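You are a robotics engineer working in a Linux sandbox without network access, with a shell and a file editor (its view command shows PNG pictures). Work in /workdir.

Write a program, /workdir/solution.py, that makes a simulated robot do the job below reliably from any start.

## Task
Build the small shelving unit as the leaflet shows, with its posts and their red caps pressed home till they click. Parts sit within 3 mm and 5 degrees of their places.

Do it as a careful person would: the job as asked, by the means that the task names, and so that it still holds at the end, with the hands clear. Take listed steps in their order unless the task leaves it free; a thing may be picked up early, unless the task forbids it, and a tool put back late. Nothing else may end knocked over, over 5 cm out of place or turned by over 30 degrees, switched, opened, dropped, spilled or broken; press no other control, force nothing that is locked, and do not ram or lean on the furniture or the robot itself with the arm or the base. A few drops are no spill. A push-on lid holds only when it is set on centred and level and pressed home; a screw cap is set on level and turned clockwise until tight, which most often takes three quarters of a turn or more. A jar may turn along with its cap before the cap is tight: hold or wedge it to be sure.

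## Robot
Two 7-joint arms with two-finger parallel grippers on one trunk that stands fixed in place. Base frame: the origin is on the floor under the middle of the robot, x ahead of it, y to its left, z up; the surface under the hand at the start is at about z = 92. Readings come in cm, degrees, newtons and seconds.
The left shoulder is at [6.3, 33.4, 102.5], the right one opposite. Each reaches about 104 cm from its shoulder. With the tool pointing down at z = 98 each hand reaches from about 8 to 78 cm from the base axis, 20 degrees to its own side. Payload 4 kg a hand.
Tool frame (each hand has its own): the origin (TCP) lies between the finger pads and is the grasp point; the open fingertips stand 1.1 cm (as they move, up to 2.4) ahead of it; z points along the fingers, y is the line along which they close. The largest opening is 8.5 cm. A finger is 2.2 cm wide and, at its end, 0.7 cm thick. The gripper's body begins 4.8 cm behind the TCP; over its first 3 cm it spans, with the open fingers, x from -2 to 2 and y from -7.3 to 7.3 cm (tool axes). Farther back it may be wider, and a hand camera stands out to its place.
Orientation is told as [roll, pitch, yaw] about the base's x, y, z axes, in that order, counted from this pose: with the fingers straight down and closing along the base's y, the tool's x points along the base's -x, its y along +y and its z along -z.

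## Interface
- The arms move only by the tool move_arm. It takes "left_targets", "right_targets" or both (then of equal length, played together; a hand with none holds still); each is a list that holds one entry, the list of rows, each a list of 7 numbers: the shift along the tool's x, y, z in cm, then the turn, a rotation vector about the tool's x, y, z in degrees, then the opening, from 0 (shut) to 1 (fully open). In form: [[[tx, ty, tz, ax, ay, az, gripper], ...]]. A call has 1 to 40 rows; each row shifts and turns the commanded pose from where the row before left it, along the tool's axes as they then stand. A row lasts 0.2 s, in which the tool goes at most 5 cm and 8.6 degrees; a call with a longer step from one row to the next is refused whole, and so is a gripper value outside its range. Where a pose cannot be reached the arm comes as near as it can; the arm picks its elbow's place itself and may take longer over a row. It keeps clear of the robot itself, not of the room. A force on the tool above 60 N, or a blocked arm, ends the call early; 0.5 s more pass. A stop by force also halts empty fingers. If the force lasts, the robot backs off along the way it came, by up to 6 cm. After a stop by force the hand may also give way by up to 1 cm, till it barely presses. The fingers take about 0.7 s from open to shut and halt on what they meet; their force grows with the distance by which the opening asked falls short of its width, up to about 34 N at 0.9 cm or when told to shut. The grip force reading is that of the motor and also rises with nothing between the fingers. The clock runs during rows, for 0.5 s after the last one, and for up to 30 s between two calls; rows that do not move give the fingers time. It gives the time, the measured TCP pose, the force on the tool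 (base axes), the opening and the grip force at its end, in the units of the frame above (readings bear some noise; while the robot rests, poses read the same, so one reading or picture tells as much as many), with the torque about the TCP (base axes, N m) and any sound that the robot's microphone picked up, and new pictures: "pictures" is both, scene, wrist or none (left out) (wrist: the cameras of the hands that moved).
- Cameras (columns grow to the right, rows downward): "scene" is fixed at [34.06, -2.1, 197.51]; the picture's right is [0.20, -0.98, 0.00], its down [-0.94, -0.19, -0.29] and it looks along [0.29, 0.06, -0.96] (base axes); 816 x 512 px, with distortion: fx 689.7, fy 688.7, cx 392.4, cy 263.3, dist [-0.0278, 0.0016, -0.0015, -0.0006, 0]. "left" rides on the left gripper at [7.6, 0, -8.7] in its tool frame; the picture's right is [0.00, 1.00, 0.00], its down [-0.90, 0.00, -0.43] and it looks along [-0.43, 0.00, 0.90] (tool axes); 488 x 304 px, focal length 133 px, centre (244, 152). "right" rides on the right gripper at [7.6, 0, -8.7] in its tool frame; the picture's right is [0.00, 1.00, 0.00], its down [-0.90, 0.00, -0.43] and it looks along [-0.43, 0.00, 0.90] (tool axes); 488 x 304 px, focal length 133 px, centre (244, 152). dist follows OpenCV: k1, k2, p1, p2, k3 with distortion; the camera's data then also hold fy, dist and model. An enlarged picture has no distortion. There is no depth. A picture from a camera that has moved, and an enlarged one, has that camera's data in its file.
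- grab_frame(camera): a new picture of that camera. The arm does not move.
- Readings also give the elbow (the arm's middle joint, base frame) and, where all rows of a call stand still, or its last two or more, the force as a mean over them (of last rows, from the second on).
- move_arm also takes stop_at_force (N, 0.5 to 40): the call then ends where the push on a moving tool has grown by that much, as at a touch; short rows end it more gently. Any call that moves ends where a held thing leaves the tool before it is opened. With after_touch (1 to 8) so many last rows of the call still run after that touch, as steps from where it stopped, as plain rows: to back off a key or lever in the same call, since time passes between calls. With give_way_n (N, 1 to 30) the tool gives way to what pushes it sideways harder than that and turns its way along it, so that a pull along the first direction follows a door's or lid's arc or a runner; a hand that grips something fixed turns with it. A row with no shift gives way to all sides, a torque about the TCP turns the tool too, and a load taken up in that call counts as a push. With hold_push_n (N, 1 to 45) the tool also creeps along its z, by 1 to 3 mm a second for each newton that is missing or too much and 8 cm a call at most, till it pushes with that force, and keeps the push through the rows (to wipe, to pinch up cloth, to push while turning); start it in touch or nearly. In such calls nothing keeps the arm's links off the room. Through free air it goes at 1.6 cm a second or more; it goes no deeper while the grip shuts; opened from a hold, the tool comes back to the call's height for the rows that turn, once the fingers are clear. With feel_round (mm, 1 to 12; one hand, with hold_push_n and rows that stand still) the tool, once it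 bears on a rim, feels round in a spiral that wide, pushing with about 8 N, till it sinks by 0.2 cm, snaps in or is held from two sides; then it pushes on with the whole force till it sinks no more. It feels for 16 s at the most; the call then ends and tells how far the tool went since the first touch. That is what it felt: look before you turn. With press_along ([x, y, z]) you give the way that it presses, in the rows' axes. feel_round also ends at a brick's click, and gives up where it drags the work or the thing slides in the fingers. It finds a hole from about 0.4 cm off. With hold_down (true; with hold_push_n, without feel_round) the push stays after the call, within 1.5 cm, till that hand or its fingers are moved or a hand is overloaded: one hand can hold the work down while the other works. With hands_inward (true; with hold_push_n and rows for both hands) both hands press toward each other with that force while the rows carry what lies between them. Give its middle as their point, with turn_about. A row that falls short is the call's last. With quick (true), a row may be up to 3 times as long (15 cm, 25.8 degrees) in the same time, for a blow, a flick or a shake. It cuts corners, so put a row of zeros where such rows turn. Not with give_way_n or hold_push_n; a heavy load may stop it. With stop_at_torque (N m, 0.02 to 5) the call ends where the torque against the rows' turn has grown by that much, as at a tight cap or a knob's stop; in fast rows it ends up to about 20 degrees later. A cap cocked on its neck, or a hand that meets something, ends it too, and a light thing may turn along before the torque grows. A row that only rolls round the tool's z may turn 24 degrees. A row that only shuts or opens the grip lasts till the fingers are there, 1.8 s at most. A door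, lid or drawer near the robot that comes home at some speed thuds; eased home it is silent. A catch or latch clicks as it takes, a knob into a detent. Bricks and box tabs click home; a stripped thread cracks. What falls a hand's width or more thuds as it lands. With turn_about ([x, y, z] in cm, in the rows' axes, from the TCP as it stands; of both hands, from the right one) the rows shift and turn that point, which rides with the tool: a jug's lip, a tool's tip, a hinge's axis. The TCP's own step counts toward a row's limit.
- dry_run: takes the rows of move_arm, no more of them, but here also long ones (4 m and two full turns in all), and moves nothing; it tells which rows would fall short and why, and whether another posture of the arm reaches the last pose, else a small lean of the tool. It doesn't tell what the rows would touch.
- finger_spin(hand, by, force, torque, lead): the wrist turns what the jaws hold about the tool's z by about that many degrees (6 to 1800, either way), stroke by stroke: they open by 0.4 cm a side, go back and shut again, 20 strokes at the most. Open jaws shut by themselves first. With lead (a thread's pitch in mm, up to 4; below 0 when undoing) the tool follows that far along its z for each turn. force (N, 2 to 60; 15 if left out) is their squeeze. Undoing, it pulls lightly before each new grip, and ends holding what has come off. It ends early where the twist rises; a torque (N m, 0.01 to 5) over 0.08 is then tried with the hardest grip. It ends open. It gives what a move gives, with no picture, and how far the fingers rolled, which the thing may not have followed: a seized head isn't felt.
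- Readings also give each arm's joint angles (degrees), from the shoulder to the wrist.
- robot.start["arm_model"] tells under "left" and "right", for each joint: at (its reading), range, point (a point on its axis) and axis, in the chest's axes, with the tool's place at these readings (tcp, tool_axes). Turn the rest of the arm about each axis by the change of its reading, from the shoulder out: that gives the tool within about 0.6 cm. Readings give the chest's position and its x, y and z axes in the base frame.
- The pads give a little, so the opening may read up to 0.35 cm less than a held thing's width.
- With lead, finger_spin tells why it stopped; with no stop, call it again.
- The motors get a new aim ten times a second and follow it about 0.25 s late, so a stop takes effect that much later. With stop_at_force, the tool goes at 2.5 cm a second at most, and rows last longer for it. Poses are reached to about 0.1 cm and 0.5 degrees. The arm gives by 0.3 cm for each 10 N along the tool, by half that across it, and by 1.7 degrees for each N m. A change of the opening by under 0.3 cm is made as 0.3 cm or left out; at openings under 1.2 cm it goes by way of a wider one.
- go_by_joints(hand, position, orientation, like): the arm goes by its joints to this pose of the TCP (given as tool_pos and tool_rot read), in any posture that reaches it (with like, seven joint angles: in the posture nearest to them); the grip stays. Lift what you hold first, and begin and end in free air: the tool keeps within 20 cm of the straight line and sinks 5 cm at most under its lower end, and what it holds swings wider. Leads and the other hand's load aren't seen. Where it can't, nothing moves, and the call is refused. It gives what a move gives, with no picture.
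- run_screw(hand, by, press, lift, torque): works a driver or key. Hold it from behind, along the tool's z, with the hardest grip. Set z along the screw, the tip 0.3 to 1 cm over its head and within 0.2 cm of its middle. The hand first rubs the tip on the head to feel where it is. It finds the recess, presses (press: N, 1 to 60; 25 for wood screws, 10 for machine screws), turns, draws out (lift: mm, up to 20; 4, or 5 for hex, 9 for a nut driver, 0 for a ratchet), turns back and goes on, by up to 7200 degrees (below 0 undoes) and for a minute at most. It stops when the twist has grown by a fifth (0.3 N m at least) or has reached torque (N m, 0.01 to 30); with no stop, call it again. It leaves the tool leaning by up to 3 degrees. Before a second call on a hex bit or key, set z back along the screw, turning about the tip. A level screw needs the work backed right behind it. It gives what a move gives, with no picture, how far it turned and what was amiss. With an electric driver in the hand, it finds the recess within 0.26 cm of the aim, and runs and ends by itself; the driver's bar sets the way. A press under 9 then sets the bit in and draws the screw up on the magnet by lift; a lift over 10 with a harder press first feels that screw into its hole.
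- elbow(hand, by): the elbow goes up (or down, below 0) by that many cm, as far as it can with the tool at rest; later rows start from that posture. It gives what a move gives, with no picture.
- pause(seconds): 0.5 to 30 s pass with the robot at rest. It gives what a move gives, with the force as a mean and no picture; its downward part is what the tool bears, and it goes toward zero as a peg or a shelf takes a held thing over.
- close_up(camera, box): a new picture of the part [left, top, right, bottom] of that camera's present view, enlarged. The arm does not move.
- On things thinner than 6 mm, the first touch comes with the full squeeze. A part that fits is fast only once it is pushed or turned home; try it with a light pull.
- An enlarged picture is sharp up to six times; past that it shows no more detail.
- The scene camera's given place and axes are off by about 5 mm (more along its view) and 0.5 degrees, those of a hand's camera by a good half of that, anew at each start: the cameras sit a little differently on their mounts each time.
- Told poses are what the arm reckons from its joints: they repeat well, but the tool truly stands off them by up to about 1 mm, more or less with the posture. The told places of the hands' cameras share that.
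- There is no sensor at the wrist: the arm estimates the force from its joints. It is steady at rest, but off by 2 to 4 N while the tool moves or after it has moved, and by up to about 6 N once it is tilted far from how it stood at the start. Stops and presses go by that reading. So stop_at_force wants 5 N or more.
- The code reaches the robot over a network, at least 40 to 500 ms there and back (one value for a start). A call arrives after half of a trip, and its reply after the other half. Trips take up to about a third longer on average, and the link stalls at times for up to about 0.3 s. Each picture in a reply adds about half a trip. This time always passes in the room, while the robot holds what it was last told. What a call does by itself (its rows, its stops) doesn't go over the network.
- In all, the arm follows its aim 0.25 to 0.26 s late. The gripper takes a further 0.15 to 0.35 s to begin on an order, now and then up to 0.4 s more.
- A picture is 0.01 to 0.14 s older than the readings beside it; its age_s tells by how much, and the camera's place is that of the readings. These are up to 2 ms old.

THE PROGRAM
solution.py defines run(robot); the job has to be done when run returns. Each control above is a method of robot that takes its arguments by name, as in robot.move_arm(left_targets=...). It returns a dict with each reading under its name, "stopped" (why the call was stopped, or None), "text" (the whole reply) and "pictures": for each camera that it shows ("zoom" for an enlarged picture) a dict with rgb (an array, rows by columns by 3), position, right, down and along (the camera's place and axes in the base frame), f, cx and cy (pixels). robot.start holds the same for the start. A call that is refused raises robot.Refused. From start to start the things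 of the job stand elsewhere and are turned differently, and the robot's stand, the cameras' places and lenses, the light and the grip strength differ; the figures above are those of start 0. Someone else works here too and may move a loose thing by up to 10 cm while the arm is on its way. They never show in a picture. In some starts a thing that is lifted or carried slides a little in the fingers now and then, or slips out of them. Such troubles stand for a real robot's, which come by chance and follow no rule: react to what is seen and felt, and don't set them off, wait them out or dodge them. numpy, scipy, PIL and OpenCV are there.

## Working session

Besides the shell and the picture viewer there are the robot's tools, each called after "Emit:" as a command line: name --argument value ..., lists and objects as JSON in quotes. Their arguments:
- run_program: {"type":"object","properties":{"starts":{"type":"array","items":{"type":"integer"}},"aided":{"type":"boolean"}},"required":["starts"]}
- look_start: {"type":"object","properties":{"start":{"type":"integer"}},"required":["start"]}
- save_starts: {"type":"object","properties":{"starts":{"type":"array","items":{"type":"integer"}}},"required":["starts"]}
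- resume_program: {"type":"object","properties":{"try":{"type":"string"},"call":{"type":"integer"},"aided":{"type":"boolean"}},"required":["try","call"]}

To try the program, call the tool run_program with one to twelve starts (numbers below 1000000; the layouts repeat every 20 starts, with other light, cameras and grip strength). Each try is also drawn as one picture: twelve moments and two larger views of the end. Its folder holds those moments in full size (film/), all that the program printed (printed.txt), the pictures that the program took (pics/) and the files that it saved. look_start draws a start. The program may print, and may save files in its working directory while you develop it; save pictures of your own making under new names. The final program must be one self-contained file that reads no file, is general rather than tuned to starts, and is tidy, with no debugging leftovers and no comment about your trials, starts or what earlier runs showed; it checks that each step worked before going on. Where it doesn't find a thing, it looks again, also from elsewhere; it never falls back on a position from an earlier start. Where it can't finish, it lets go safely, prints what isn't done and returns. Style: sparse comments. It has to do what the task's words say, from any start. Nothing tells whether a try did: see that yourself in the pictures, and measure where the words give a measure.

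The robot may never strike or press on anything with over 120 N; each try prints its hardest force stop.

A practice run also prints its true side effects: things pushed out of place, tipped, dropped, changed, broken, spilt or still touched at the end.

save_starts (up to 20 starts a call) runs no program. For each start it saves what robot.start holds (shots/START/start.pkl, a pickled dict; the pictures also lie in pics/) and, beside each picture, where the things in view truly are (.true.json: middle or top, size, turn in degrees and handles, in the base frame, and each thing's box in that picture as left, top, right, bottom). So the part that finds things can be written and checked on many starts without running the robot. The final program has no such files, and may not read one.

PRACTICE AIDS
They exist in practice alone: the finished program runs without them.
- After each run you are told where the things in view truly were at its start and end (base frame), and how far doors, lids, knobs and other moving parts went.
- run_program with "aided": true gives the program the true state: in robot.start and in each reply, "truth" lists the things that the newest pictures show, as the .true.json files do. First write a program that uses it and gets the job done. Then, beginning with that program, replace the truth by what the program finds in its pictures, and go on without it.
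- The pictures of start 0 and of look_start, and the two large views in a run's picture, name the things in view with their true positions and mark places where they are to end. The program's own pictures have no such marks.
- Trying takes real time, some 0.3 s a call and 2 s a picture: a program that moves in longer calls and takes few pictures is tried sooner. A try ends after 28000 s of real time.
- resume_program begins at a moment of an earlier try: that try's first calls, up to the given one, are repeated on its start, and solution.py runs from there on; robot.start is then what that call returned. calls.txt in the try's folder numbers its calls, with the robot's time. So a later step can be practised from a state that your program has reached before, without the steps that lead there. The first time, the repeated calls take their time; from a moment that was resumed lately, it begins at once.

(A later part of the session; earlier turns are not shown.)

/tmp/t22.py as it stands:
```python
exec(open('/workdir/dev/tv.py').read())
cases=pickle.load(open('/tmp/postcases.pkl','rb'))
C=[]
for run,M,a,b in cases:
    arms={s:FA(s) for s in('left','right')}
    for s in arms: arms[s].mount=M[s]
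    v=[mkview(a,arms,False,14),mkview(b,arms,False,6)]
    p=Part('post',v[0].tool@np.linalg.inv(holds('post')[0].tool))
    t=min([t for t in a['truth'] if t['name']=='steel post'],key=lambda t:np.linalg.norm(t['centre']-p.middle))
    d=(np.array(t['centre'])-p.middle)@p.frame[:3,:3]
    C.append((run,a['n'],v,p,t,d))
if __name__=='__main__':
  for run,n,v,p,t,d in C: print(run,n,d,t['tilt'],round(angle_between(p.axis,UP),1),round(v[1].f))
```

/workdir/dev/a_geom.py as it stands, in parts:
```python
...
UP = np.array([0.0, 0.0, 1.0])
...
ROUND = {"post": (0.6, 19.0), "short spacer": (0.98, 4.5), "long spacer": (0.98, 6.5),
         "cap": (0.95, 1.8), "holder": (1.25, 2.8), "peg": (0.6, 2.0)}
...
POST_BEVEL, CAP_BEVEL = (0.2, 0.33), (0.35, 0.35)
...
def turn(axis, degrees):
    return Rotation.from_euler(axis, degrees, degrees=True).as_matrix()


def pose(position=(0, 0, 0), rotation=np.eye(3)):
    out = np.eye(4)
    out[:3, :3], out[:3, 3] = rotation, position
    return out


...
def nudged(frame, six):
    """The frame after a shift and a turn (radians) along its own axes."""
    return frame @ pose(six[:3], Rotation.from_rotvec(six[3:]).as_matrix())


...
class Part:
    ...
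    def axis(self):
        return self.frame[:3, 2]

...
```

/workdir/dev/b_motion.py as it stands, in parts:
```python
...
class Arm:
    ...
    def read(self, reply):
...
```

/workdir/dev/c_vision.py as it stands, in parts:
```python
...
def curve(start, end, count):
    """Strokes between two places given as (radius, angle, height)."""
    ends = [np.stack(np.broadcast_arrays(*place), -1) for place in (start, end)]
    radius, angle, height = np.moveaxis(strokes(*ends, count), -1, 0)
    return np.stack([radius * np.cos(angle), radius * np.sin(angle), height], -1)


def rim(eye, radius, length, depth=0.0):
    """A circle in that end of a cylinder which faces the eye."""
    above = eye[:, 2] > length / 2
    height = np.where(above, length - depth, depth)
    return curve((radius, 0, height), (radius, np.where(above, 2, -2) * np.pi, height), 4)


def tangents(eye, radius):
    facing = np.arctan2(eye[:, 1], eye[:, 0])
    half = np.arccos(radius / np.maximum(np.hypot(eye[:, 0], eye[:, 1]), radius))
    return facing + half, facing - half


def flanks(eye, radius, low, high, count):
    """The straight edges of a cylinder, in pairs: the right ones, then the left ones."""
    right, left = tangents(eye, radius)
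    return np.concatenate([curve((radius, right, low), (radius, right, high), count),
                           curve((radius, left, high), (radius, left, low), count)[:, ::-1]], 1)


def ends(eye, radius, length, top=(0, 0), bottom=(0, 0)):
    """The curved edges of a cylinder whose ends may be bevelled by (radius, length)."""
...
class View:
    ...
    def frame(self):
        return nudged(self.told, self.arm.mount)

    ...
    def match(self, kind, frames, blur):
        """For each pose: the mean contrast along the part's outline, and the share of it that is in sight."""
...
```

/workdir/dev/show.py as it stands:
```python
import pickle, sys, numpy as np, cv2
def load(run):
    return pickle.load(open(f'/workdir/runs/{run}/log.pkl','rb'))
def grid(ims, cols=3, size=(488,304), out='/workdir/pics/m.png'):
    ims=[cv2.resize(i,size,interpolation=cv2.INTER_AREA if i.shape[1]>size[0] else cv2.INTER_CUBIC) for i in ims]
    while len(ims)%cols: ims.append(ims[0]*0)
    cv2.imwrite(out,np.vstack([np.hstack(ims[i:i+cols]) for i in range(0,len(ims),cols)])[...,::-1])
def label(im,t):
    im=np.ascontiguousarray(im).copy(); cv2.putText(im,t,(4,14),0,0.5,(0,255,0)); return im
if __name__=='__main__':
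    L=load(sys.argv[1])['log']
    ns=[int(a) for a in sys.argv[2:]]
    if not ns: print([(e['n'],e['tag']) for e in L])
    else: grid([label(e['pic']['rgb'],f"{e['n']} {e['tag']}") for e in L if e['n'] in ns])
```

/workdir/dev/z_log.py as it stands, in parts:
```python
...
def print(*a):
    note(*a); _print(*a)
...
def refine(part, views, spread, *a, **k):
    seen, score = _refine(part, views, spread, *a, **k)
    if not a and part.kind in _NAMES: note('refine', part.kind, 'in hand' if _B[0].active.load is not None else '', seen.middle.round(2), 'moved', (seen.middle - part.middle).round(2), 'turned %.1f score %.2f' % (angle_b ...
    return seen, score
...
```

```bash
cd /workdir; cat > /tmp/t23.py <<'E'
__name__='x'
exec(open('/tmp/t22.py').read())
C=[c for c in C if c[2][1].f<230]
_o=outline
def cone(eye,radius,length,bevel):
    # silhouette of the top bevel
    right,left=tangents(eye,radius)
    r2,l2=tangents(eye,radius-bevel[0])
    return np.concatenate([curve((radius,right,length-bevel[1]),(radius-bevel[0],r2,length),1),curve((radius-bevel[0],l2,length),(radius,left,length-bevel[1]),1)],1)
def mk(var):
    def o(kind,eye,close=False):
        r,l=ROUND[kind]; b=POST_BEVEL[1]
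        if var==0: return _o(kind,eye,close)
        out=[("any",ends(eye,r,l,POST_BEVEL,POST_BEVEL)),("any",rim(eye,r-POST_BEVEL[0],l))]
        if var>=2: out+=[("any",cone(eye,r,l,POST_BEVEL))]
        if var in(3,5): out+=[("any",flanks(eye,r,l-b-1,l-b,1))]
        if var>=4: out+=[("any",flanks(eye,r,b,3,1))]
        return out
    return o
import sys
for var,sp,stiff in eval(sys.argv[1]):
    outline=mk(var); res=[]; t0=time.time()
    for i,(run,n,v,p,t,d) in enumerate(C):
        off=[[0,0,0,0,0,0],[0,0,1.0,0,0.03,0],[0,0,0.5,0,-0.03,0]][i%3]
        m=pose(UP*9.5); q=Part('post',p.frame@m@nudged(np.eye(4),np.array(off))@np.linalg.inv(m))
        s,sc=refine(q,v,sp,stiffness=stiff)
        e=(s.middle-np.array(t['centre']))@p.frame[:3,:3]
        res.append([*e,np.degrees((s.axis@p.frame[:3,:3])[0]),((s.foot-p.foot)@p.frame[:3,:3])[0],sc])
    r=np.array(res); print(var,sp,stiff,len(r),'mean',r.mean(0),'sd',r.std(0)[:5],'max',np.abs(r).max(0)[:5],'min sc %.2f'%r[:,5].min(),'%.1fs'%((time.time()-t0)/len(r)),flush=True)
E
export OMP_NUM_THREADS=1 OPENBLAS_NUM_THREADS=1
(python /tmp/t23.py "[(v,(0.15,0.1,1.0,0.5,2,0),0.004) for v in (0,1,2)]" &  python /tmp/t23.py "[(v,(0.15,0.1,1.0,0.5,2,0),0.004) for v in (3,4,5)]"; wait)
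```

```text
3 (0.15, 0.1, 1.0, 0.5, 2, 0) 0.004 52 mean [ 0.04  0.04 -1.04 -0.77  0.15  0.48] sd [0.14 0.07 1.73 1.85 0.29] max [0.29 0.19 5.34 5.06 0.75] min sc 0.36 2.2sShell command timed out.
Tool interaction exceeded 880.0 seconds.
```

```bash

```

```text
(no output)
```

```bash
pkill -f t23.py; free -m; cd /workdir; sed -i 's/        e=(s.middle-np.array/        for w in v: w.maps.clear()\n        e=(s.middle-np.array/' /tmp/t23.py; export OMP_NUM_THREADS=1 OPENBLAS_NUM_THREADS=1; timeout 200 python /tmp/t23.py "[(v,(0.15,0.1,1.0,0.5,2,0),0.004) for v in (0,)]"
```

```text
               total        used        free      shared  buff/cache   available
Mem:            3984         276        3806          13          52        3708
Swap:              0           0           0
0 (0.15, 0.1, 1.0, 0.5, 2, 0) 0.004 52 mean [-0.05  0.03 -0.38  0.2  -0.1   0.49] sd [0.13 0.08 0.55 1.11 0.24] max [0.32 0.24 1.85 2.92 0.62] min sc 0.40 1.3s
```

```bash
cd /workdir; cat > /tmp/t24.py <<'E'
__name__='x'
exec(open('/tmp/t22.py').read())
C=[c for c in C if c[2][1].f<230]
_o=outline
def cone(eye,radius,length,bevel):
    right,left=tangents(eye,radius)
    r2,l2=tangents(eye,radius-bevel[0])
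    return np.concatenate([curve((radius,right,length-bevel[1]),(radius-bevel[0],r2,length),1),curve((radius-bevel[0],l2,length),(radius,left,length-bevel[1]),1)],1)
def mk(var):
    def o(kind,eye,close=False):
        r,l=ROUND[kind]; b=POST_BEVEL[1]
        out=[("any",rim(eye,r-POST_BEVEL[0],l))]
        if var>=1: out+=[("any",cone(eye,r,l,POST_BEVEL))]
        if var>=2: out+=[("any",flanks(eye,r,l-b-0.6,l-b,1))]
        return out
    return o
import sys
dz=np.arange(-3,1.5,0.04); dy=np.arange(-0.2,0.21,0.04)
for var,blur in eval(sys.argv[1]):
    outline=mk(var); res=[]; t0=time.time()
    for i,(run,n,v,p,t,d) in enumerate(C):
        fr=np.array([p.frame@pose([0,y,z]) for z in dz for y in dy])
        tot,seen=v[1].match('post',fr,blur); S=tot.reshape(len(dz),-1); 
        k=np.unravel_index(S.argmax(),S.shape); prof=S.max(1)
        far=prof[np.abs(dz-dz[k[0]])>0.35].max()
        res.append([dz[k[0]]-d[2],dy[k[1]],S.max(),S.max()-far]); v[1].maps.clear()
    r=np.array(res); print(var,blur,'mean',r.mean(0),'sd',r.std(0),'bad',[(C[i][0][-2:],C[i][1],*r[i].round(2).tolist()) for i in np.flatnonzero(np.abs(r[:,0])>0.4)],flush=True)
E
export OMP_NUM_THREADS=1 OPENBLAS_NUM_THREADS=1; timeout 300 python /tmp/t24.py "[(v,b) for v in (0,1,2) for b in (0.02,0.04)]"
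```

```text
0 0.02 mean [-0.15  0.04  0.56  0.19] sd [0.35 0.07 0.11 0.1 ] bad [('33', 132, -1.73, 0.12, 0.36, 0.0), ('33', 138, -1.71, 0.16, 0.35, 0.0), ('36', 132, -0.76, -0.08, 0.35, 0.05)]
0 0.04 mean [-0.18  0.04  0.59  0.16] sd [0.4  0.08 0.1  0.09] bad [('30', 132, -0.57, 0.2, 0.43, 0.0), ('33', 132, -1.73, 0.12, 0.45, 0.01), ('33', 138, -2.23, 0.16, 0.43, 0.0), ('36', 132, -0.76, -0.08, 0.42, 0.04)]
1 0.02 mean [-0.15  0.04  0.54  0.2 ] sd [0.45 0.07 0.09 0.09] bad [('33', 132, -2.21, 0.12, 0.37, 0.03), ('33', 138, -2.47, 0.16, 0.36, 0.02)]
1 0.04 mean [-0.2   0.04  0.58  0.16] sd [0.53 0.07 0.08 0.08] bad [('33', 132, -2.45, 0.12, 0.45, 0.01), ('33', 138, -2.51, 0.16, 0.44, 0.01), ('36', 132, -1.92, 0.2, 0.41, 0.0)]
2 0.02 mean [-0.06  0.03  0.54  0.17] sd [0.11 0.07 0.08 0.07] bad []
2 0.04 mean [-0.07  0.03  0.58  0.14] sd [0.11 0.07 0.07 0.06] bad []
```

```bash
cd /workdir; cat > /tmp/t25.py <<'E'
__name__='x'
exec(open('/tmp/t22.py').read())
C=[c for c in C if c[2][1].f<230]
def cone(eye,radius,length,bevel):
    right,left=tangents(eye,radius)
    r2,l2=tangents(eye,radius-bevel[0])
    return np.concatenate([curve((radius,right,length-bevel[1]),(radius-bevel[0],r2,length),1),curve((radius-bevel[0],l2,length),(radius,left,length-bevel[1]),1)],1)
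def mk(var):
    def o(kind,eye,close=False):
        r,l=ROUND[kind]; b=POST_BEVEL[1]
        out=[("any",rim(eye,r-POST_BEVEL[0],l)),("any",cone(eye,r,l,POST_BEVEL)),("any",flanks(eye,r,l-b-0.6,l-b,1))]
        out+=[("any",ends(eye,r,l,POST_BEVEL,POST_BEVEL)[:,3:])]
        if var>=1: out+=[("any",flanks(eye,r,b,2.5,1))]
        return out
    return o
import sys
dz=np.arange(-2.6,1.0,0.08); dy=np.arange(-0.15,0.16,0.05); tl=np.arange(-5,5.1,0.33)
G=np.array(list(itertools.product(dz,dy,tl)))
m=pose(UP*9.5)
MV=np.array([m@pose([0,y,0],turn('y',t))@pose([0,0,z])@np.linalg.inv(m) for z,y,t in G])
for var,blur,pen in eval(sys.argv[1]):
    outline=mk(var); res=[]; t0=time.time()
    for i,(run,n,v,p,t,d) in enumerate(C):
        fr=p.frame@MV
        S=sum(np.concatenate([(lambda a:a[0]/(a[1]+0.05))(w.match('post',b,blur)) for b in np.array_split(fr,5)]) for w in v)/2
        S=S-pen*(G[:,2]/2)**2
        k=S.argmax(); far=S[np.abs(G[:,2]-G[k,2])>1.5].max()
        res.append([G[k,0]-d[2],G[k,1],G[k,2],S.max(),S.max()-far]); 
        for w in v: w.maps.clear()
    r=np.array(res); print(var,blur,pen,'mean',r.mean(0),'sd',r.std(0),'bad',[(C[i][0][-2:],C[i][1],*r[i].round(2).tolist()) for i in np.flatnonzero((np.abs(r[:,0])>0.4)|(np.abs(r[:,2])>1.4))],'%.1fs'%((time.time()-t0)/len(r)),flush=True)
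E
export OMP_NUM_THREADS=1 OPENBLAS_NUM_THREADS=1; timeout 500 python /tmp/t25.py "[(v,b,0.0) for v in (0,1) for b in (0.02,0.04)]"
```

```text
0 0.02 0.0 mean [-0.19  0.03  1.41  0.53  0.04] sd [0.53 0.06 1.53 0.05 0.03] bad [('30', 79, -0.19, 0.0, 3.58, 0.52, 0.03), ('31', 132, -0.55, -0.05, 3.91, 0.5, 0.01), ('32', 79, -0.27, 0.05, 3.25, 0.5, 0.0), ('32', 132, -0.49, 0.0, 3.58, 0.47, 0.0), ('32', 138, -2.21, 0.1, 1.93, 0.47, 0.0), ('33', 132, -0.13, -0.05, 3.58, 0.49, 0.02), ('33', 138, -0.11, 0.0, 3.25, 0.5, 0.04), ('33', 157, 0.96, 0.1, 1.6, 0.52, 0.04), ('34', 56, -2.13, 0.1, -1.04, 0.48, 0.01), ('34', 62, 0.66, 0.0, 0.61, 0.55, 0.06), ('34', 83, 0.87, 0.05, -0.71, 0.47, 0.04), ('34', 140, 0.8, -0.05, 0.94, 0.58, 0.03), ('34', 167, -0.37, 0.05, 2.59, 0.53, 0.02), ('35', 56, -0.28, 0.05, 2.59, 0.61, 0.03), ('35', 141, -0.25, 0.1, 3.91, 0.53, 0.05), ('35', 146, -0.86, 0.0, 4.9, 0.47, 0.01), ('36', 79, -0.42, 0.1, 3.58, 0.51, 0.04), ('36', 132, -1.28, 0.15, 2.59, 0.47, 0.04), ('38', 56, -0.4, 0.1, 3.91, 0.51, 0.0), ('38', 80, -0.12, -0.05, 3.91, 0.53, 0.0), ('38', 134, -0.25, 0.1, 4.24, 0.52, 0.05), ('39', 133, -0.25, 0.05, 2.59, 0.5, 0.0)] 0.6s
0 0.04 0.0 mean [-0.24  0.03  1.76  0.57  0.03] sd [0.43 0.06 1.62 0.04 0.02] bad [('30', 79, -0.19, 0.1, 3.25, 0.58, 0.05), ('30', 132, -0.37, 0.0, 2.92, 0.54, 0.03), ('31', 56, -0.25, 0.05, 2.92, 0.58, 0.01), ('31', 79, -0.41, -0.05, 3.91, 0.56, 0.01), ('31', 132, -0.31, 0.05, 3.91, 0.56, 0.03), ('32', 79, -0.27, 0.05, 3.25, 0.55, 0.01), ('32', 132, -0.49, 0.05, 3.25, 0.53, 0.01), ('32', 138, -0.53, 0.0, 3.91, 0.52, 0.01), ('33', 132, -0.13, -0.05, 3.58, 0.55, 0.02), ('33', 138, -0.19, 0.0, 3.58, 0.55, 0.02), ('34', 140, 0.8, -0.05, 0.61, 0.63, 0.04), ('34', 167, -0.45, 0.0, 2.59, 0.58, 0.02), ('35', 56, -0.28, 0.05, 2.59,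 0.65, 0.04), ('35', 141, -0.25, 0.1, 3.91, 0.59, 0.07), ('35', 146, -0.7, 0.05, 4.9, 0.52, 0.05), ('35', 149, -2.71, 0.1, 4.9, 0.44, 0.0), ('36', 79, -0.42, 0.1, 3.58, 0.58, 0.05), ('36', 132, -1.28, 0.15, 2.59, 0.53, 0.04), ('37', 132, -0.23, 0.0, 3.58, 0.59, 0.01), ('38', 56, -0.16, 0.0, 1.6, 0.57, 0.0), ('38', 80, -0.12, 0.0, 3.58, 0.6, 0.06), ('38', 134, -0.25, 0.1, 4.24, 0.57, 0.05), ('39', 80, -0.27, 0.0, 3.25, 0.58, 0.0), ('39', 133, -0.25, 0.05, 2.92, 0.57, 0.04)] 0.6s
1 0.02 0.0 mean [-0.11  0.03  0.78  0.52  0.06] sd [0.45 0.06 1.19 0.06 0.04] bad [('31', 132, -0.95, 0.05, 3.25, 0.45, 0.01), ('32', 157, 1.0, -0.05, 2.26, 0.6, 0.07), ('33', 132, -1.57, -0.05, 2.26, 0.45, 0.04), ('33', 157, 0.96, 0.1, 1.6, 0.57, 0.1), ('34', 56, -0.61, 0.1, 0.28, 0.51, 0.02), ('34', 62, 0.66, 0.0, 0.61, 0.6, 0.08), ('34', 83, 0.87, 0.05, -0.71, 0.52, 0.01), ('34', 140, 0.8, 0.0, 0.61, 0.59, 0.05), ('35', 146, -0.86, 0.0, 4.9, 0.43, 0.0), ('35', 149, -0.47, 0.05, -0.38, 0.35, 0.0), ('36', 79, -0.42, 0.0, 3.91, 0.46, 0.02), ('36', 132, -1.28, 0.15, 2.59, 0.44, 0.05), ('38', 56, -0.16, 0.05, 1.6, 0.49, 0.05), ('38', 134, -0.25, 0.1, 4.24, 0.46, 0.03)] 0.7s
1 0.04 0.0 mean [-0.15  0.03  0.91  0.56  0.05] sd [0.5  0.06 1.29 0.05 0.04] bad [('31', 132, -0.31, 0.05, 3.91, 0.52, 0.01), ('32', 132, -2.25, 0.1, 1.93, 0.49, 0.0), ('32', 138, -0.53, 0.0, 3.91, 0.49, 0.01), ('33', 132, -1.65, -0.05, 2.26, 0.5, 0.03), ('33', 157, 0.88, 0.1, 1.27, 0.6, 0.07), ('34', 62, 0.82, 0.0, 0.28, 0.59, 0.05), ('34', 83, 0.87, 0.05, -0.38, 0.56, 0.02), ('34', 140, 0.8, -0.05, 0.61, 0.64, 0.02), ('35', 56, -0.36, 0.05, 2.92, 0.59, 0.0), ('35', 141, -0.25, 0.1, 3.91, 0.53, 0.01), ('35', 146, -0.86, 0.0, 4.9, 0.49, 0.02), ('36', 132, -1.28, 0.15, 2.59, 0.5, 0.04), ('38', 56, -0.16, 0.0, 1.6, 0.58, 0.04), ('38',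 134, -0.25, 0.1, 4.24, 0.51, 0.01)] 0.7s
```

```bash
cd /workdir; cat > /tmp/t26.py <<'E'
__name__='x'
exec(open('/tmp/t22.py').read())
C=[c for c in C if c[2][1].f<230]
def cone(eye,radius,length,bevel):
    right,left=tangents(eye,radius)
    r2,l2=tangents(eye,radius-bevel[0])
    return np.concatenate([curve((radius,right,length-bevel[1]),(radius-bevel[0],r2,length),1),curve((radius-bevel[0],l2,length),(radius,left,length-bevel[1]),1)],1)
def mk(var):
    def o(kind,eye,close=False):
        r,l=ROUND[kind]; b=POST_BEVEL[1]
        out=[("any",rim(eye,r-POST_BEVEL[0],l)),("any",cone(eye,r,l,POST_BEVEL)),("any",flanks(eye,r,l-b-var,l-b,max(1,int(var))))]
        return out
    return o
import sys
dz=np.arange(-2.6,1.0,0.06); dy=np.arange(-0.15,0.16,0.03); tl=np.arange(-5,5.1,0.33)
G=np.array(list(itertools.product(dz,dy,tl)))
m=pose(UP*9.5)
MV=np.array([m@pose([0,y,0],turn('y',t))@pose([0,0,z])@np.linalg.inv(m) for z,y,t in G])
for var,blur,pen in eval(sys.argv[1]):
    outline=mk(var); res=[]; t0=time.time()
    for i,(run,n,v,p,t,d) in enumerate(C):
        fr=p.frame@MV
        S=sum(np.concatenate([(lambda a:a[0]/(a[1]+0.05))(w.match('post',b,blur)) for b in np.array_split(fr,10)]) for w in v[1:])
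        S=S-pen*(G[:,2]/2)**2-pen*(G[:,0]/1)**2
        k=S.argmax(); far=S[np.abs(G[:,2]-G[k,2])>1.5].max()
        res.append([G[k,0]-d[2],G[k,1],G[k,2],S.max(),S.max()-far]); 
        for w in v: w.maps.clear()
    r=np.array(res); print(var,blur,pen,'mean',r.mean(0),'sd',r.std(0),'bad',[(C[i][0][-2:],C[i][1],*r[i].round(2).tolist()) for i in np.flatnonzero((np.abs(r[:,0])>0.4)|(np.abs(r[:,2])>1.4))],'%.1fs'%((time.time()-t0)/len(r)),flush=True)
E
export OMP_NUM_THREADS=1 OPENBLAS_NUM_THREADS=1; timeout 500 python /tmp/t26.py "[(v,b,0.005) for v in (0.6,1.5) for b in (0.02,0.04)]"
```

```text
0.6 0.02 0.005 mean [-0.05  0.03  0.13  0.55  0.07] sd [0.17 0.06 0.88 0.08 0.04] bad [('32', 132, -0.21, 0.15, 1.93, 0.39, 0.03), ('33', 132, -0.03, -0.06, 1.6, 0.41, 0.04), ('34', 62, 0.9, -0.03, 1.27, 0.63, 0.06), ('34', 83, -0.01, -0.06, -2.69, 0.44, 0.04), ('35', 141, -0.13, 0.06, 1.6, 0.5, 0.0), ('37', 138, -0.13, 0.03, 1.6, 0.49, 0.01), ('38', 56, 0.1, 0.0, -1.7, 0.6, 0.06)] 0.4s
0.6 0.04 0.005 mean [-0.04  0.04  0.39  0.57  0.04] sd [0.21 0.07 1.1  0.06 0.02] bad [('30', 132, 0.01, 0.09, 1.6, 0.48, 0.02), ('31', 132, -0.19, 0.06, 1.93, 0.51, 0.02), ('32', 132, -0.21, 0.15, 1.93, 0.45, 0.03), ('33', 138, -0.07, 0.0, 1.6, 0.46, 0.04), ('34', 62, 0.9, -0.15, 3.91, 0.64, 0.12), ('34', 83, -0.01, -0.06, -2.36, 0.48, 0.02), ('34', 140, 0.82, -0.06, 0.94, 0.59, 0.03), ('34', 167, -0.01, 0.0, -2.69, 0.55, 0.01), ('35', 141, -0.13, 0.06, 1.6, 0.55, 0.02), ('35', 146, -0.24, 0.15, 1.6, 0.51, 0.01), ('37', 132, -0.11, 0.0, 2.26, 0.57, 0.01), ('37', 138, -0.13, 0.03, 1.6, 0.55, 0.0)] 0.4s
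1.5 0.02 0.005 mean [-0.03  0.03  0.25  0.57  0.08] sd [0.21 0.06 0.96 0.07 0.04] bad [('31', 132, -0.19, 0.06, 1.93, 0.49, 0.0), ('32', 132, -0.21, 0.15, 1.93, 0.44, 0.04), ('32', 138, -0.23, 0.15, 1.93, 0.42, 0.03), ('33', 132, -0.03, -0.06, 1.6, 0.45, 0.03), ('33', 138, -0.07, 0.0, 1.6, 0.43, 0.02), ('34', 62, 0.78, 0.09, -0.05, 0.63, 0.1), ('34', 83, 0.95, 0.0, 2.92, 0.54, 0.06), ('35', 56, -0.22, 0.03, 1.6, 0.64, 0.06), ('35', 141, -0.13, 0.06, 1.6, 0.46, 0.03), ('38', 56, 0.1, 0.0, -1.7, 0.61, 0.1), ('38', 134, -0.09, 0.06, 1.93, 0.47, 0.02)] 0.4s
1.5 0.04 0.005 mean [-0.03  0.04  0.46  0.59  0.03] sd [0.22 0.07 1.14 0.06 0.02] bad [('30', 132, -0.05, 0.09, 2.59, 0.51, 0.02), ('31', 132, -0.19, 0.06, 1.93, 0.53, 0.02), ('32', 132, -0.21, 0.15, 1.93, 0.49, 0.03), ('32', 138, -0.23, 0.15, 1.93, 0.48, 0.04), ('33', 132, -0.03, -0.06, 1.6, 0.49, 0.02), ('33', 138, -0.07, 0.0, 1.6, 0.49, 0.02), ('34', 62, 0.78, 0.06, -0.38, 0.61, 0.09), ('34', 83, 0.77, -0.12, 2.59, 0.54, 0.02), ('34', 140, 0.64, 0.06, 3.58, 0.52, 0.02), ('34', 167, -0.01, 0.03, -2.69, 0.54, 0.02), ('35', 141, -0.19, 0.09, 2.59, 0.51, 0.04), ('35', 149, -0.31, 0.15, 1.6, 0.52, 0.03), ('38', 56, 0.1, 0.0, -1.7, 0.63, 0.03), ('38', 134, -0.09, 0.06, 1.93, 0.51, 0.02)] 0.4s
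```

```bash
cd /workdir; for f in $(grep -l "left the tool" runs/01*/moves.txt); do echo "== $f"; n=$(grep -n "left the tool" $f | head -1 | cut -d: -f1); sed -n "$((n-5)),$((n))p" $f | cut -c1-125; done; grep -h "TRUTH" runs/014_start3[0-8]/moves.txt | cut -c1-200
```

```text
== runs/011_start10/moves.txt
  #37 75s mo r [73.08, -23.03, 126.02] [0.0, 59.7, 140.1] F [-1.7, 1.1, -0.4] w 3.25 0.1 q [33, 32, 7, 51, 52, 75, -72]   
  #38 77s mo r [73.1, -23.07, 107.99] [-0.1, 59.9, 140.1] F [-1.4, 0.3, -0.4] w 3.25 0.0 q [37, 37, 12, 78, 61, 57, -100]   
  #39 78s mo r [73.14, -23.12, 102.94] [0.1, 60.0, 140.1] F [0.6, -0.6, 0.4] w 3.25 0.0 q [37, 40, 12, 82, 64, 53, -108]   
  #41 80s mo r [73.12, -23.09, 102.97] [0.1, 59.9, 140.2] F [0.5, 0.6, 0.9] w 1.15 39.5 q [37, 40, 12, 82, 64, 53, -108]   
  #42 82s mo r [73.14, -23.06, 125.97] [0.1, 60.0, 140.1] F [-1.0, 0.4, -0.6] w 1.15 39.8 q [34, 32, 8, 51, 52, 74, -72]   
  #43 85s go r [64.63, 5.15, 125.94] [0.2, 59.6, 167.1] F [-1.6, 3.1, 0.3] w 0.0 29.5 q [58, 34, 10, 48, 48, 72, -68] dq 11  
== runs/011_start4/moves.txt
  #134 300s go l [64.31, 23.1, 119.22] [0.1, 15.0, -179.8] F [1.5, 0.1, -1.5] w 2.93 0.1 q [15, 31, 11, 40, -4, 95, -8] dq 1 
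  #135 302s mo l [64.3, 23.11, 119.25] [0.1, 15.1, -179.8] F [1.5, -0.1, -1.1] w 2.53 0.1 q [15, 31, 11, 40, -4, 95, -8]   
  #136 303s mo l [64.3, 23.03, 101.2] [0.1, 15.1, -179.8] F [-0.6, 0.1, -0.2] w 2.53 0.1 q [17, 30, 10, 75, -3, 61, -8]   
  #137 305s mo l [64.31, 23.14, 96.24] [0.1, 15.1, -179.8] F [-0.5, 1.5, -0.7] w 2.53 0.1 q [16, 32, 9, 81, -3, 52, -8]   
  #139 307s mo l [64.29, 23.13, 96.21] [0.1, 15.1, -179.8] F [-1.2, 1.0, -0.7] w 0.4 34.3 q [16, 32, 9, 81, -3, 52, -8]   
  #140 308s mo l [64.21, 23.14, 106.46] [0.1, 15.1, -179.8] F [-0.1, 0.4, 0.8] w 0.0 27.5 q [16, 28, 9, 68, -2, 69, -8]   ['S
== runs/014_start34/moves.txt
  #406 859s mo l [64.38, 38.07, 96.17] [0.0, 14.9, 180.0] F [-2.2, 2.4, 0.9] w 2.48 0.0 q [-5, 31, 2, 82, -4, 52, 8]  {'stop_
refine shelf  [62.9  43.04 94.18] moved [-0.18  0.03  0.  ] turned 0.0 score 0.41 ERR [-0.1  -0.06 -0.12] tilt 0/0
  #408 861s mo l [64.17, 38.01, 96.17] [0.0, 14.9, 179.9] F [-2.4, -0.1, 1.2] w 2.48 0.0 q [-5, 31, 2, 83, -3, 52, 8]   
  #409 863s mo l [64.17, 38.02, 96.21] [0.1, 15.4, 179.9] F [-2.7, 2.1, 2.3] w 0.4 22.2 q [-5, 30, 2, 83, -4, 51, 8]   
  #410 864s mo l [64.16, 38.0, 99.17] [0.3, 15.5, -180.0] F [-2.3, 3.1, -0.6] w 0.4 22.3 q [-5, 29, 2, 80, -4, 56, 8]   
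  #411 868s go l [56.52, 31.72, 112.6] [-0.3, 14.0, 161.1] F [-2.2, 1.6, 0.8] w 0.0 19.2 q [-4, 17, -4, 74, -3, 76, 20] dq 1 
== runs/014_start35/moves.txt
  #155 355s mo r [56.9, -1.02, 102.95] [-2.1, 66.5, 157.9] F [-0.8, -2.9, 23.0] w 1.16 32.6 q [60, 36, 0, 96, 78, 67, -128]  
  #156 357s mo r [56.93, -0.99, 101.32] [-2.3, 66.5, 157.7] F [-1.7, -2.6, 24.5] w 1.16 32.6 q [60, 38, 1, 97, 79, 66, -131] 
Not done: the post doesn't click.
  #157 360s go r [49.98, -16.05, 109.53] [30.5, 41.0, 159.9] F [2.2, 0.6, -3.4] w 1.16 33.1 q [48, 29, -2, 79, 46, 94, -87] d
  #158 363s go r [42.97, -31.06, 117.77] [19.6, 10.8, 157.3] F [2.1, 1.2, -2.0] w 1.16 32.8 q [18, 10, -3, 76, 22, 100, -43] 
  #159 366s go r [38.86, -41.54, 122.14] [7.1, 13.8, 171.2] F [0.5, 1.2, -0.5] w 0.0 24.3 q [-6, -6, 2, 82, 7, 90, -1] dq 29 
== runs/014_start39/moves.txt
  #449 994s mo r [52.99, -24.23, 95.9] [0.2, 39.8, -89.5] F [-0.5, 0.2, 0.3] w 3.95 0.1 q [-10, 33, 5, 93, -43, 73, 125]   
  #450 995s mo r [52.99, -24.22, 95.89] [0.1, 39.7, -89.5] F [-0.4, 0.3, 0.1] w 1.88 35.9 q [-10, 33, 5, 93, -43, 73, 125]   
  #451 996s mo r [53.03, -24.24, 98.93] [-0.4, 39.6, -89.9] F [-1.7, 1.4, 0.3] w 1.88 35.6 q [-10, 30, 5, 90, -42, 76, 121]  
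  #452 1000s go r [46.09, -16.1, 106.02] [-1.5, 36.3, -91.4] F [-3.6, -0.7, -1.1] w 1.88 35.8 q [0, 16, 3, 97, -39, 74, 105] 
  #453 1002s go r [44.82, -8.01, 110.86] [-0.7, 34.3, -92.3] F [-1.0, 0.3, -2.0] w 1.88 36.2 q [10, 12, -1, 92, -35, 72, 86] 
  #454 1004s go r [45.59, 0.11, 114.88] [0.4, 33.8, -94.2] F [-3.5, -1.3, 0.2] w 0.0 28.8 q [22, 14, 0, 81, -31, 71, 70] dq 1
TRUTH [([61.9, 8.0, 101.8], 0, -90.0), ([66.9, 39.8, 94.3], 0, 2.0)]
TRUTH [([62.0, 7.9, 101.8], 0, -90.0), ([56.8, 36.9, 94.3], 0, -20.0)]
TRUTH [([62.0, 7.9, 101.8], 0, -90.0), ([69.6, 36.0, 94.3], 0, 0.0)]
```

```bash
cd /workdir; grep -h -A1 -B1 "hold_push_n" runs/014_start34/moves.txt | grep -v "^--" | cut -c1-100,130-260 | head -60; for s in 30 31 32 33 34 35 36 37 38 39; do echo $s $(grep -m1 " w 1.1[0-9] " runs/014_start$s/moves.txt | sed 's/.* w //' | cut -c1-10) $(grep "heard" runs/014_start$s/moves.txt | grep -v thud | sed 's/.* F \[[^,]*, [^,]*, \([^]]*\)\].*{\(.*\)}.*/\1(\2)/' | sed "s/'hold_push_n': /p/; s/'stop_at_force': /s/" | tr '\n' ' '); done
```

```text
down post -0.43 False
  #88 246s mo r [66.84, 16.59, 103.73] [-0.6, 58.4, -110.4] F [-2.9, -4.6, 18.4] w 1.16 25.4 q [20, hold_push_n': 20} ['heard: snap']
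  #89 249s mo r [66.83, 16.59, 103.72] [-0.6, 58.5, -110.4] F [1.0, -2.6, -1.4] w 2.24 0.2 q [20, 44
down post -0.13 True
  #119 297s mo r [66.46, -0.95, 103.68] [-1.2, 59.7, 168.4] F [-1.1, 0.0, 17.6] w 1.16 24.8 q [45, 3old_push_n': 20} ['heard: snap']
  #120 298s mo r [66.55, -0.95, 103.64] [-0.7, 59.7, 168.8] F [1.0, -0.8, -2.0] w 2.24 0.1 q [46, 35
down post 0.13 True
  #145 334s mo r [56.41, 16.87, 103.62] [-0.1, 59.4, -170.0] F [-3.0, -4.4, 18.0] w 1.16 24.8 q [60,'hold_push_n': 20} ['heard: snap']
  #146 336s mo r [56.46, 16.89, 103.59] [-0.1, 59.4, -170.0] F [0.0, -0.2, -3.2] w 2.24 0.0 q [60, 3
down post 0.23 True
  #172 375s mo r [56.46, -0.85, 104.88] [-1.3, 59.4, 158.5] F [-1.9, -1.2, 18.4] w 1.16 24.7 q [55, hold_push_n': 20} ['heard: snap']
  #173 377s mo r [56.45, -0.85, 104.87] [-0.8, 59.4, 158.9] F [1.0, 0.6, -4.8] w 2.24 0.1 q [55, 32,
down cap -0.0 True
  #473 997s mo l [66.25, 16.49, 114.49] [1.2, 40.9, -149.1] F [-3.2, 0.3, 17.3] w 1.88 24.9 q [25, 2old_push_n': 20} ['heard: snap']
  #474 998s mo l [66.24, 16.49, 114.46] [1.1, 40.9, -149.2] F [-2.5, 1.5, -0.4] w 2.9 0.0 q [25, 27,
down cap -0.02 True
  #498 1041s mo r [66.54, -1.62, 114.42] [0.7, 40.9, -119.7] F [-0.8, -0.2, 16.1] w 1.88 24.8 q [11,hold_push_n': 20} ['heard: snap']
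  #499 1042s mo r [66.54, -1.61, 114.41] [0.6, 40.8, -119.7] F [-1.4, -1.7, -2.6] w 2.87 0.0 q [11, 
down cap 0.13 True
  #521 1077s mo r [56.8, 16.35, 114.44] [1.3, 41.1, -99.4] F [-1.8, -0.7, 16.1] w 1.88 24.9 q [28, 3old_push_n': 20} ['heard: snap']
  #522 1079s mo r [56.8, 16.35, 114.43] [1.2, 41.0, -99.5] F [-1.7, 0.5, -1.8] w 2.87 0.0 q [28, 35,
down cap 0.13 True
  #544 1112s mo r [56.92, -1.72, 114.47] [0.9, 40.7, -89.7] F [-3.3, -1.8, 18.9] w 1.88 24.5 q [7, 3old_push_n': 20} ['heard: snap']
  #545 1113s mo r [56.92, -1.74, 114.47] [0.8, 40.5, -89.8] F [-0.5, 1.5, -1.0] w 2.87 0.0 q [7, 30,
30 1.16 33.0 9.4(p12, 'give_way_n': 4) 18.2(p20) 17.5(p20) 19.6(p20) 18.1(p20) 18.1(p20) -6.7(s10) 17.9(p20)
31 1.16 33.6 17.3(p20) 17.0(p20) 17.6(p20) 19.0(p20) 18.0(p20) 17.7(p20) 18.0(p20) 19.8(p20)
32 1.17 36.6 17.8(p20) 18.4(p20) 19.3(p20)
33 1.15 41.8 18.2(p20) 16.8(p20) 19.6(p20)
34 1.16 25.2 18.4(p20) 17.6(p20) 18.0(p20) 18.4(p20) 17.3(p20) 16.1(p20) 16.1(p20) 18.9(p20)
35 1.16 32.8 15.5(p20) 16.3(p20) 17.7(p20)
36 1.16 27.0 16.2(p20) 16.5(p20) 17.2(p20) 16.6(p20) 18.6(p20) 18.8(p20) 19.2(p20) -0.4(s10)
37 1.15 35.0 16.6(p20) 16.9(p20) 17.0(p20)
38 1.15 30.7 26.2(p28) 27.0(p28) 17.5(p20) 18.6(p20) 17.7(p20) 26.1(p28) 17.8(p20) 18.3(p20)
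39 1.15 36.3 17.9(p20) 17.5(p20) 16.7(p20) 18.3(p20) 18.4(p20) 17.6(p20)
```

```bash
cd /workdir; python - <<'E'
import re,glob,collections,numpy as np
D=collections.defaultdict(list)
for f in sorted(glob.glob('runs/014_*/moves.txt')):
    for l in open(f):
        m=re.match(r'refine (post|short spacer|long spacer|cap|shelf) (in hand)? ?\[(.*?)\] moved \[(.*?)\] turned (\S+) score (\S+)',l)
        if m:
            mv=np.array(m[4].split(),float); D[m[1],m[2]].append((float(m[6]),np.abs(mv).max(),f[9:16],l.strip()[:130]))
for k,v in D.items():
    s=np.array([x[0] for x in v]); print(k,len(v),np.percentile(s,[0,2,10,50,100]).round(2))
    if k[1] and k[0]!='post':
        for x in v:
            if x[1]>0.55 and '39' not in x[2]: print('    ',x[2],x[3])
E
grep -h -B3 "inspect cap shift 0.[5-9]" runs/014_*/moves.txt | cut -c1-200; grep -h "^down" runs/014_*/moves.txt | awk '{print $2, $(NF-1), $NF}' | sort | awk '{a[$1]=a[$1]" "$2 ($3=="True"?"":"F")} END {for (k in a) print k, a[k]}'
```

```text
('post', None) 80 [0.36 0.39 0.4  0.44 0.52]
('post', 'in hand') 59 [0.36 0.36 0.39 0.46 0.55]
('short spacer', None) 48 [0.48 0.49 0.49 0.52 0.56]
('short spacer', 'in hand') 24 [0.48 0.48 0.49 0.52 0.57]
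('shelf', None) 28 [0.07 0.08 0.35 0.4  0.44]
('shelf', 'in hand') 12 [0.48 0.48 0.48 0.53 0.57]
('long spacer', None) 48 [0.53 0.53 0.54 0.56 0.6 ]
('long spacer', 'in hand') 24 [0.49 0.49 0.49 0.53 0.56]
('cap', None) 74 [0.48 0.48 0.5  0.64 0.68]
('cap', 'in hand') 31 [0.41 0.43 0.47 0.58 0.65]
  #434 974s mo l [66.28, 16.67, 114.68] [0.8, 40.9, -149.6] F [2.8, -1.2, 17.7] w 1.88 30.7 q [24, 27, -12, 67, 44, 71, -74]  {'hold_push_n': 20} ['heard: snap']
  #435 976s mo l [66.28, 16.67, 114.67] [0.7, 40.9, -149.7] F [0.0, -1.9, 1.9] w 2.91 0.0 q [24, 27, -12, 67, 44, 71, -74]   
  #436 977s mo l [66.2, 16.7, 119.19] [-0.4, 40.0, -150.4] F [0.1, -1.4, 0.7] w 2.91 0.1 q [25, 28, -12, 57, 42, 79, -67]   
inspect cap shift 0.96 score 0.28 there 0.66
--
  #413 924s mo l [66.31, 16.72, 114.52] [1.1, 40.7, -149.1] F [-2.7, -1.6, 18.4] w 1.88 36.0 q [25, 27, -12, 67, 44, 71, -74]  {'hold_push_n': 20} ['heard: snap']
  #414 925s mo l [66.31, 16.72, 114.5] [1.0, 40.6, -149.1] F [-2.1, -1.5, 0.3] w 2.88 0.0 q [25, 27, -12, 67, 44, 71, -74]   
  #415 927s mo l [66.28, 16.67, 119.03] [0.2, 39.8, -149.8] F [-2.3, -2.5, 0.4] w 2.88 0.0 q [25, 28, -12, 57, 42, 79, -67]   
inspect cap shift 0.56 score 0.31 there 0.67
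shelf  -0.08 -0.08 -0.14 -0.15 -0.16 -0.19 0.04 0.05 0.05 0.05 0.05 0.08
cap  -0.0 -0.0 -0.0 -0.01 -0.01 -0.02 -0.02 -0.04 -0.05F -0.05 -0.06 -0.07 -0.08 -0.08 -0.1 -0.16F 0.02 0.03 0.04 0.07 0.13 0.13 0.87 1.08 1.31 1.59 1.71
short  -0.01 -0.01 -0.05 -0.06 -0.07 -0.08 -0.1 -0.1 -0.11 -0.11 -0.11 -0.12 -0.12 -0.13 -0.14 -0.15 -0.15 -0.17 -0.17 -0.19 -0.2 -0.2 -0.23 0.05
long  -0.01 -0.02 -0.03 -0.03 -0.04 -0.05 -0.05 -0.06 -0.06 -0.07 -0.07 -0.08F -0.08 -0.09 -0.13 -0.15 -0.16 0.03 0.04 0.05 0.07 0.08 0.09 0.13
post  -0.07 -0.08 -0.13 -0.16 -0.16 -0.18 -0.18 -0.19 -0.2 -0.24 -0.27 -0.43F -0.51F -0.52F -0.53F -0.55F -0.62F -0.7F -0.72F -0.94F -0.97F -1.02F -1.08F -1.13F -1.13F -1.14F -1.16F -1.19F -1.19F -1.2F -1.22F -1.23F -1.25F -1.26F -1.28F -1.31F -1.32F 0.01 0.08 0.1 0.12 0.13 0.13 0.15 0.16 0.17 0.17 0.18 0.22 0.23 0.27 0.3 0.47 0.55 2.02 2.1 2.14
```

```bash
cd /workdir; ls shots | tr '\n' ' '; python - <<'E'
import json,glob,collections
for d in sorted(glob.glob('shots/*'),key=lambda s:int(s.split('/')[1])):
    seen={}
    for f in glob.glob(d+'/pics/*.true.json')+glob.glob(d+'/*.true.json'):
        j=json.load(open(f)); T=j if isinstance(j,list) else j.get('things',j)
        for t in T:
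            if not any(k in t['name'] for k in ('post','spacer','shelf')): seen[t['name']]=(t.get('centre') or t.get('top'),t.get('size'))
    print(d,seen)
E
```

```text
0 1 10 11 12 13 14 15 16 17 18 19 2 3 4 5 6 7 8 9 shots/0 {}
shots/1 {}
shots/2 {}
shots/3 {}
shots/4 {}
shots/5 {}
shots/6 {}
shots/7 {}
shots/8 {}
shots/9 {}
shots/10 {}
shots/11 {}
shots/12 {}
shots/13 {}
shots/14 {}
shots/15 {}
shots/16 {}
shots/17 {}
shots/18 {}
shots/19 {}
```

```bash
cd /workdir; python - <<'E'
import glob,cv2,sys
sys.path.insert(0,'dev')
from show import *
fs=sorted(glob.glob('shots/*/pics/000_scene.png'),key=lambda s:int(s.split('/')[1]))
print(len(fs))
grid([label(cv2.imread(f)[...,::-1],f.split('/')[1]) for f in fs[:20]],4,(408,256))
E
```

```text
20
```

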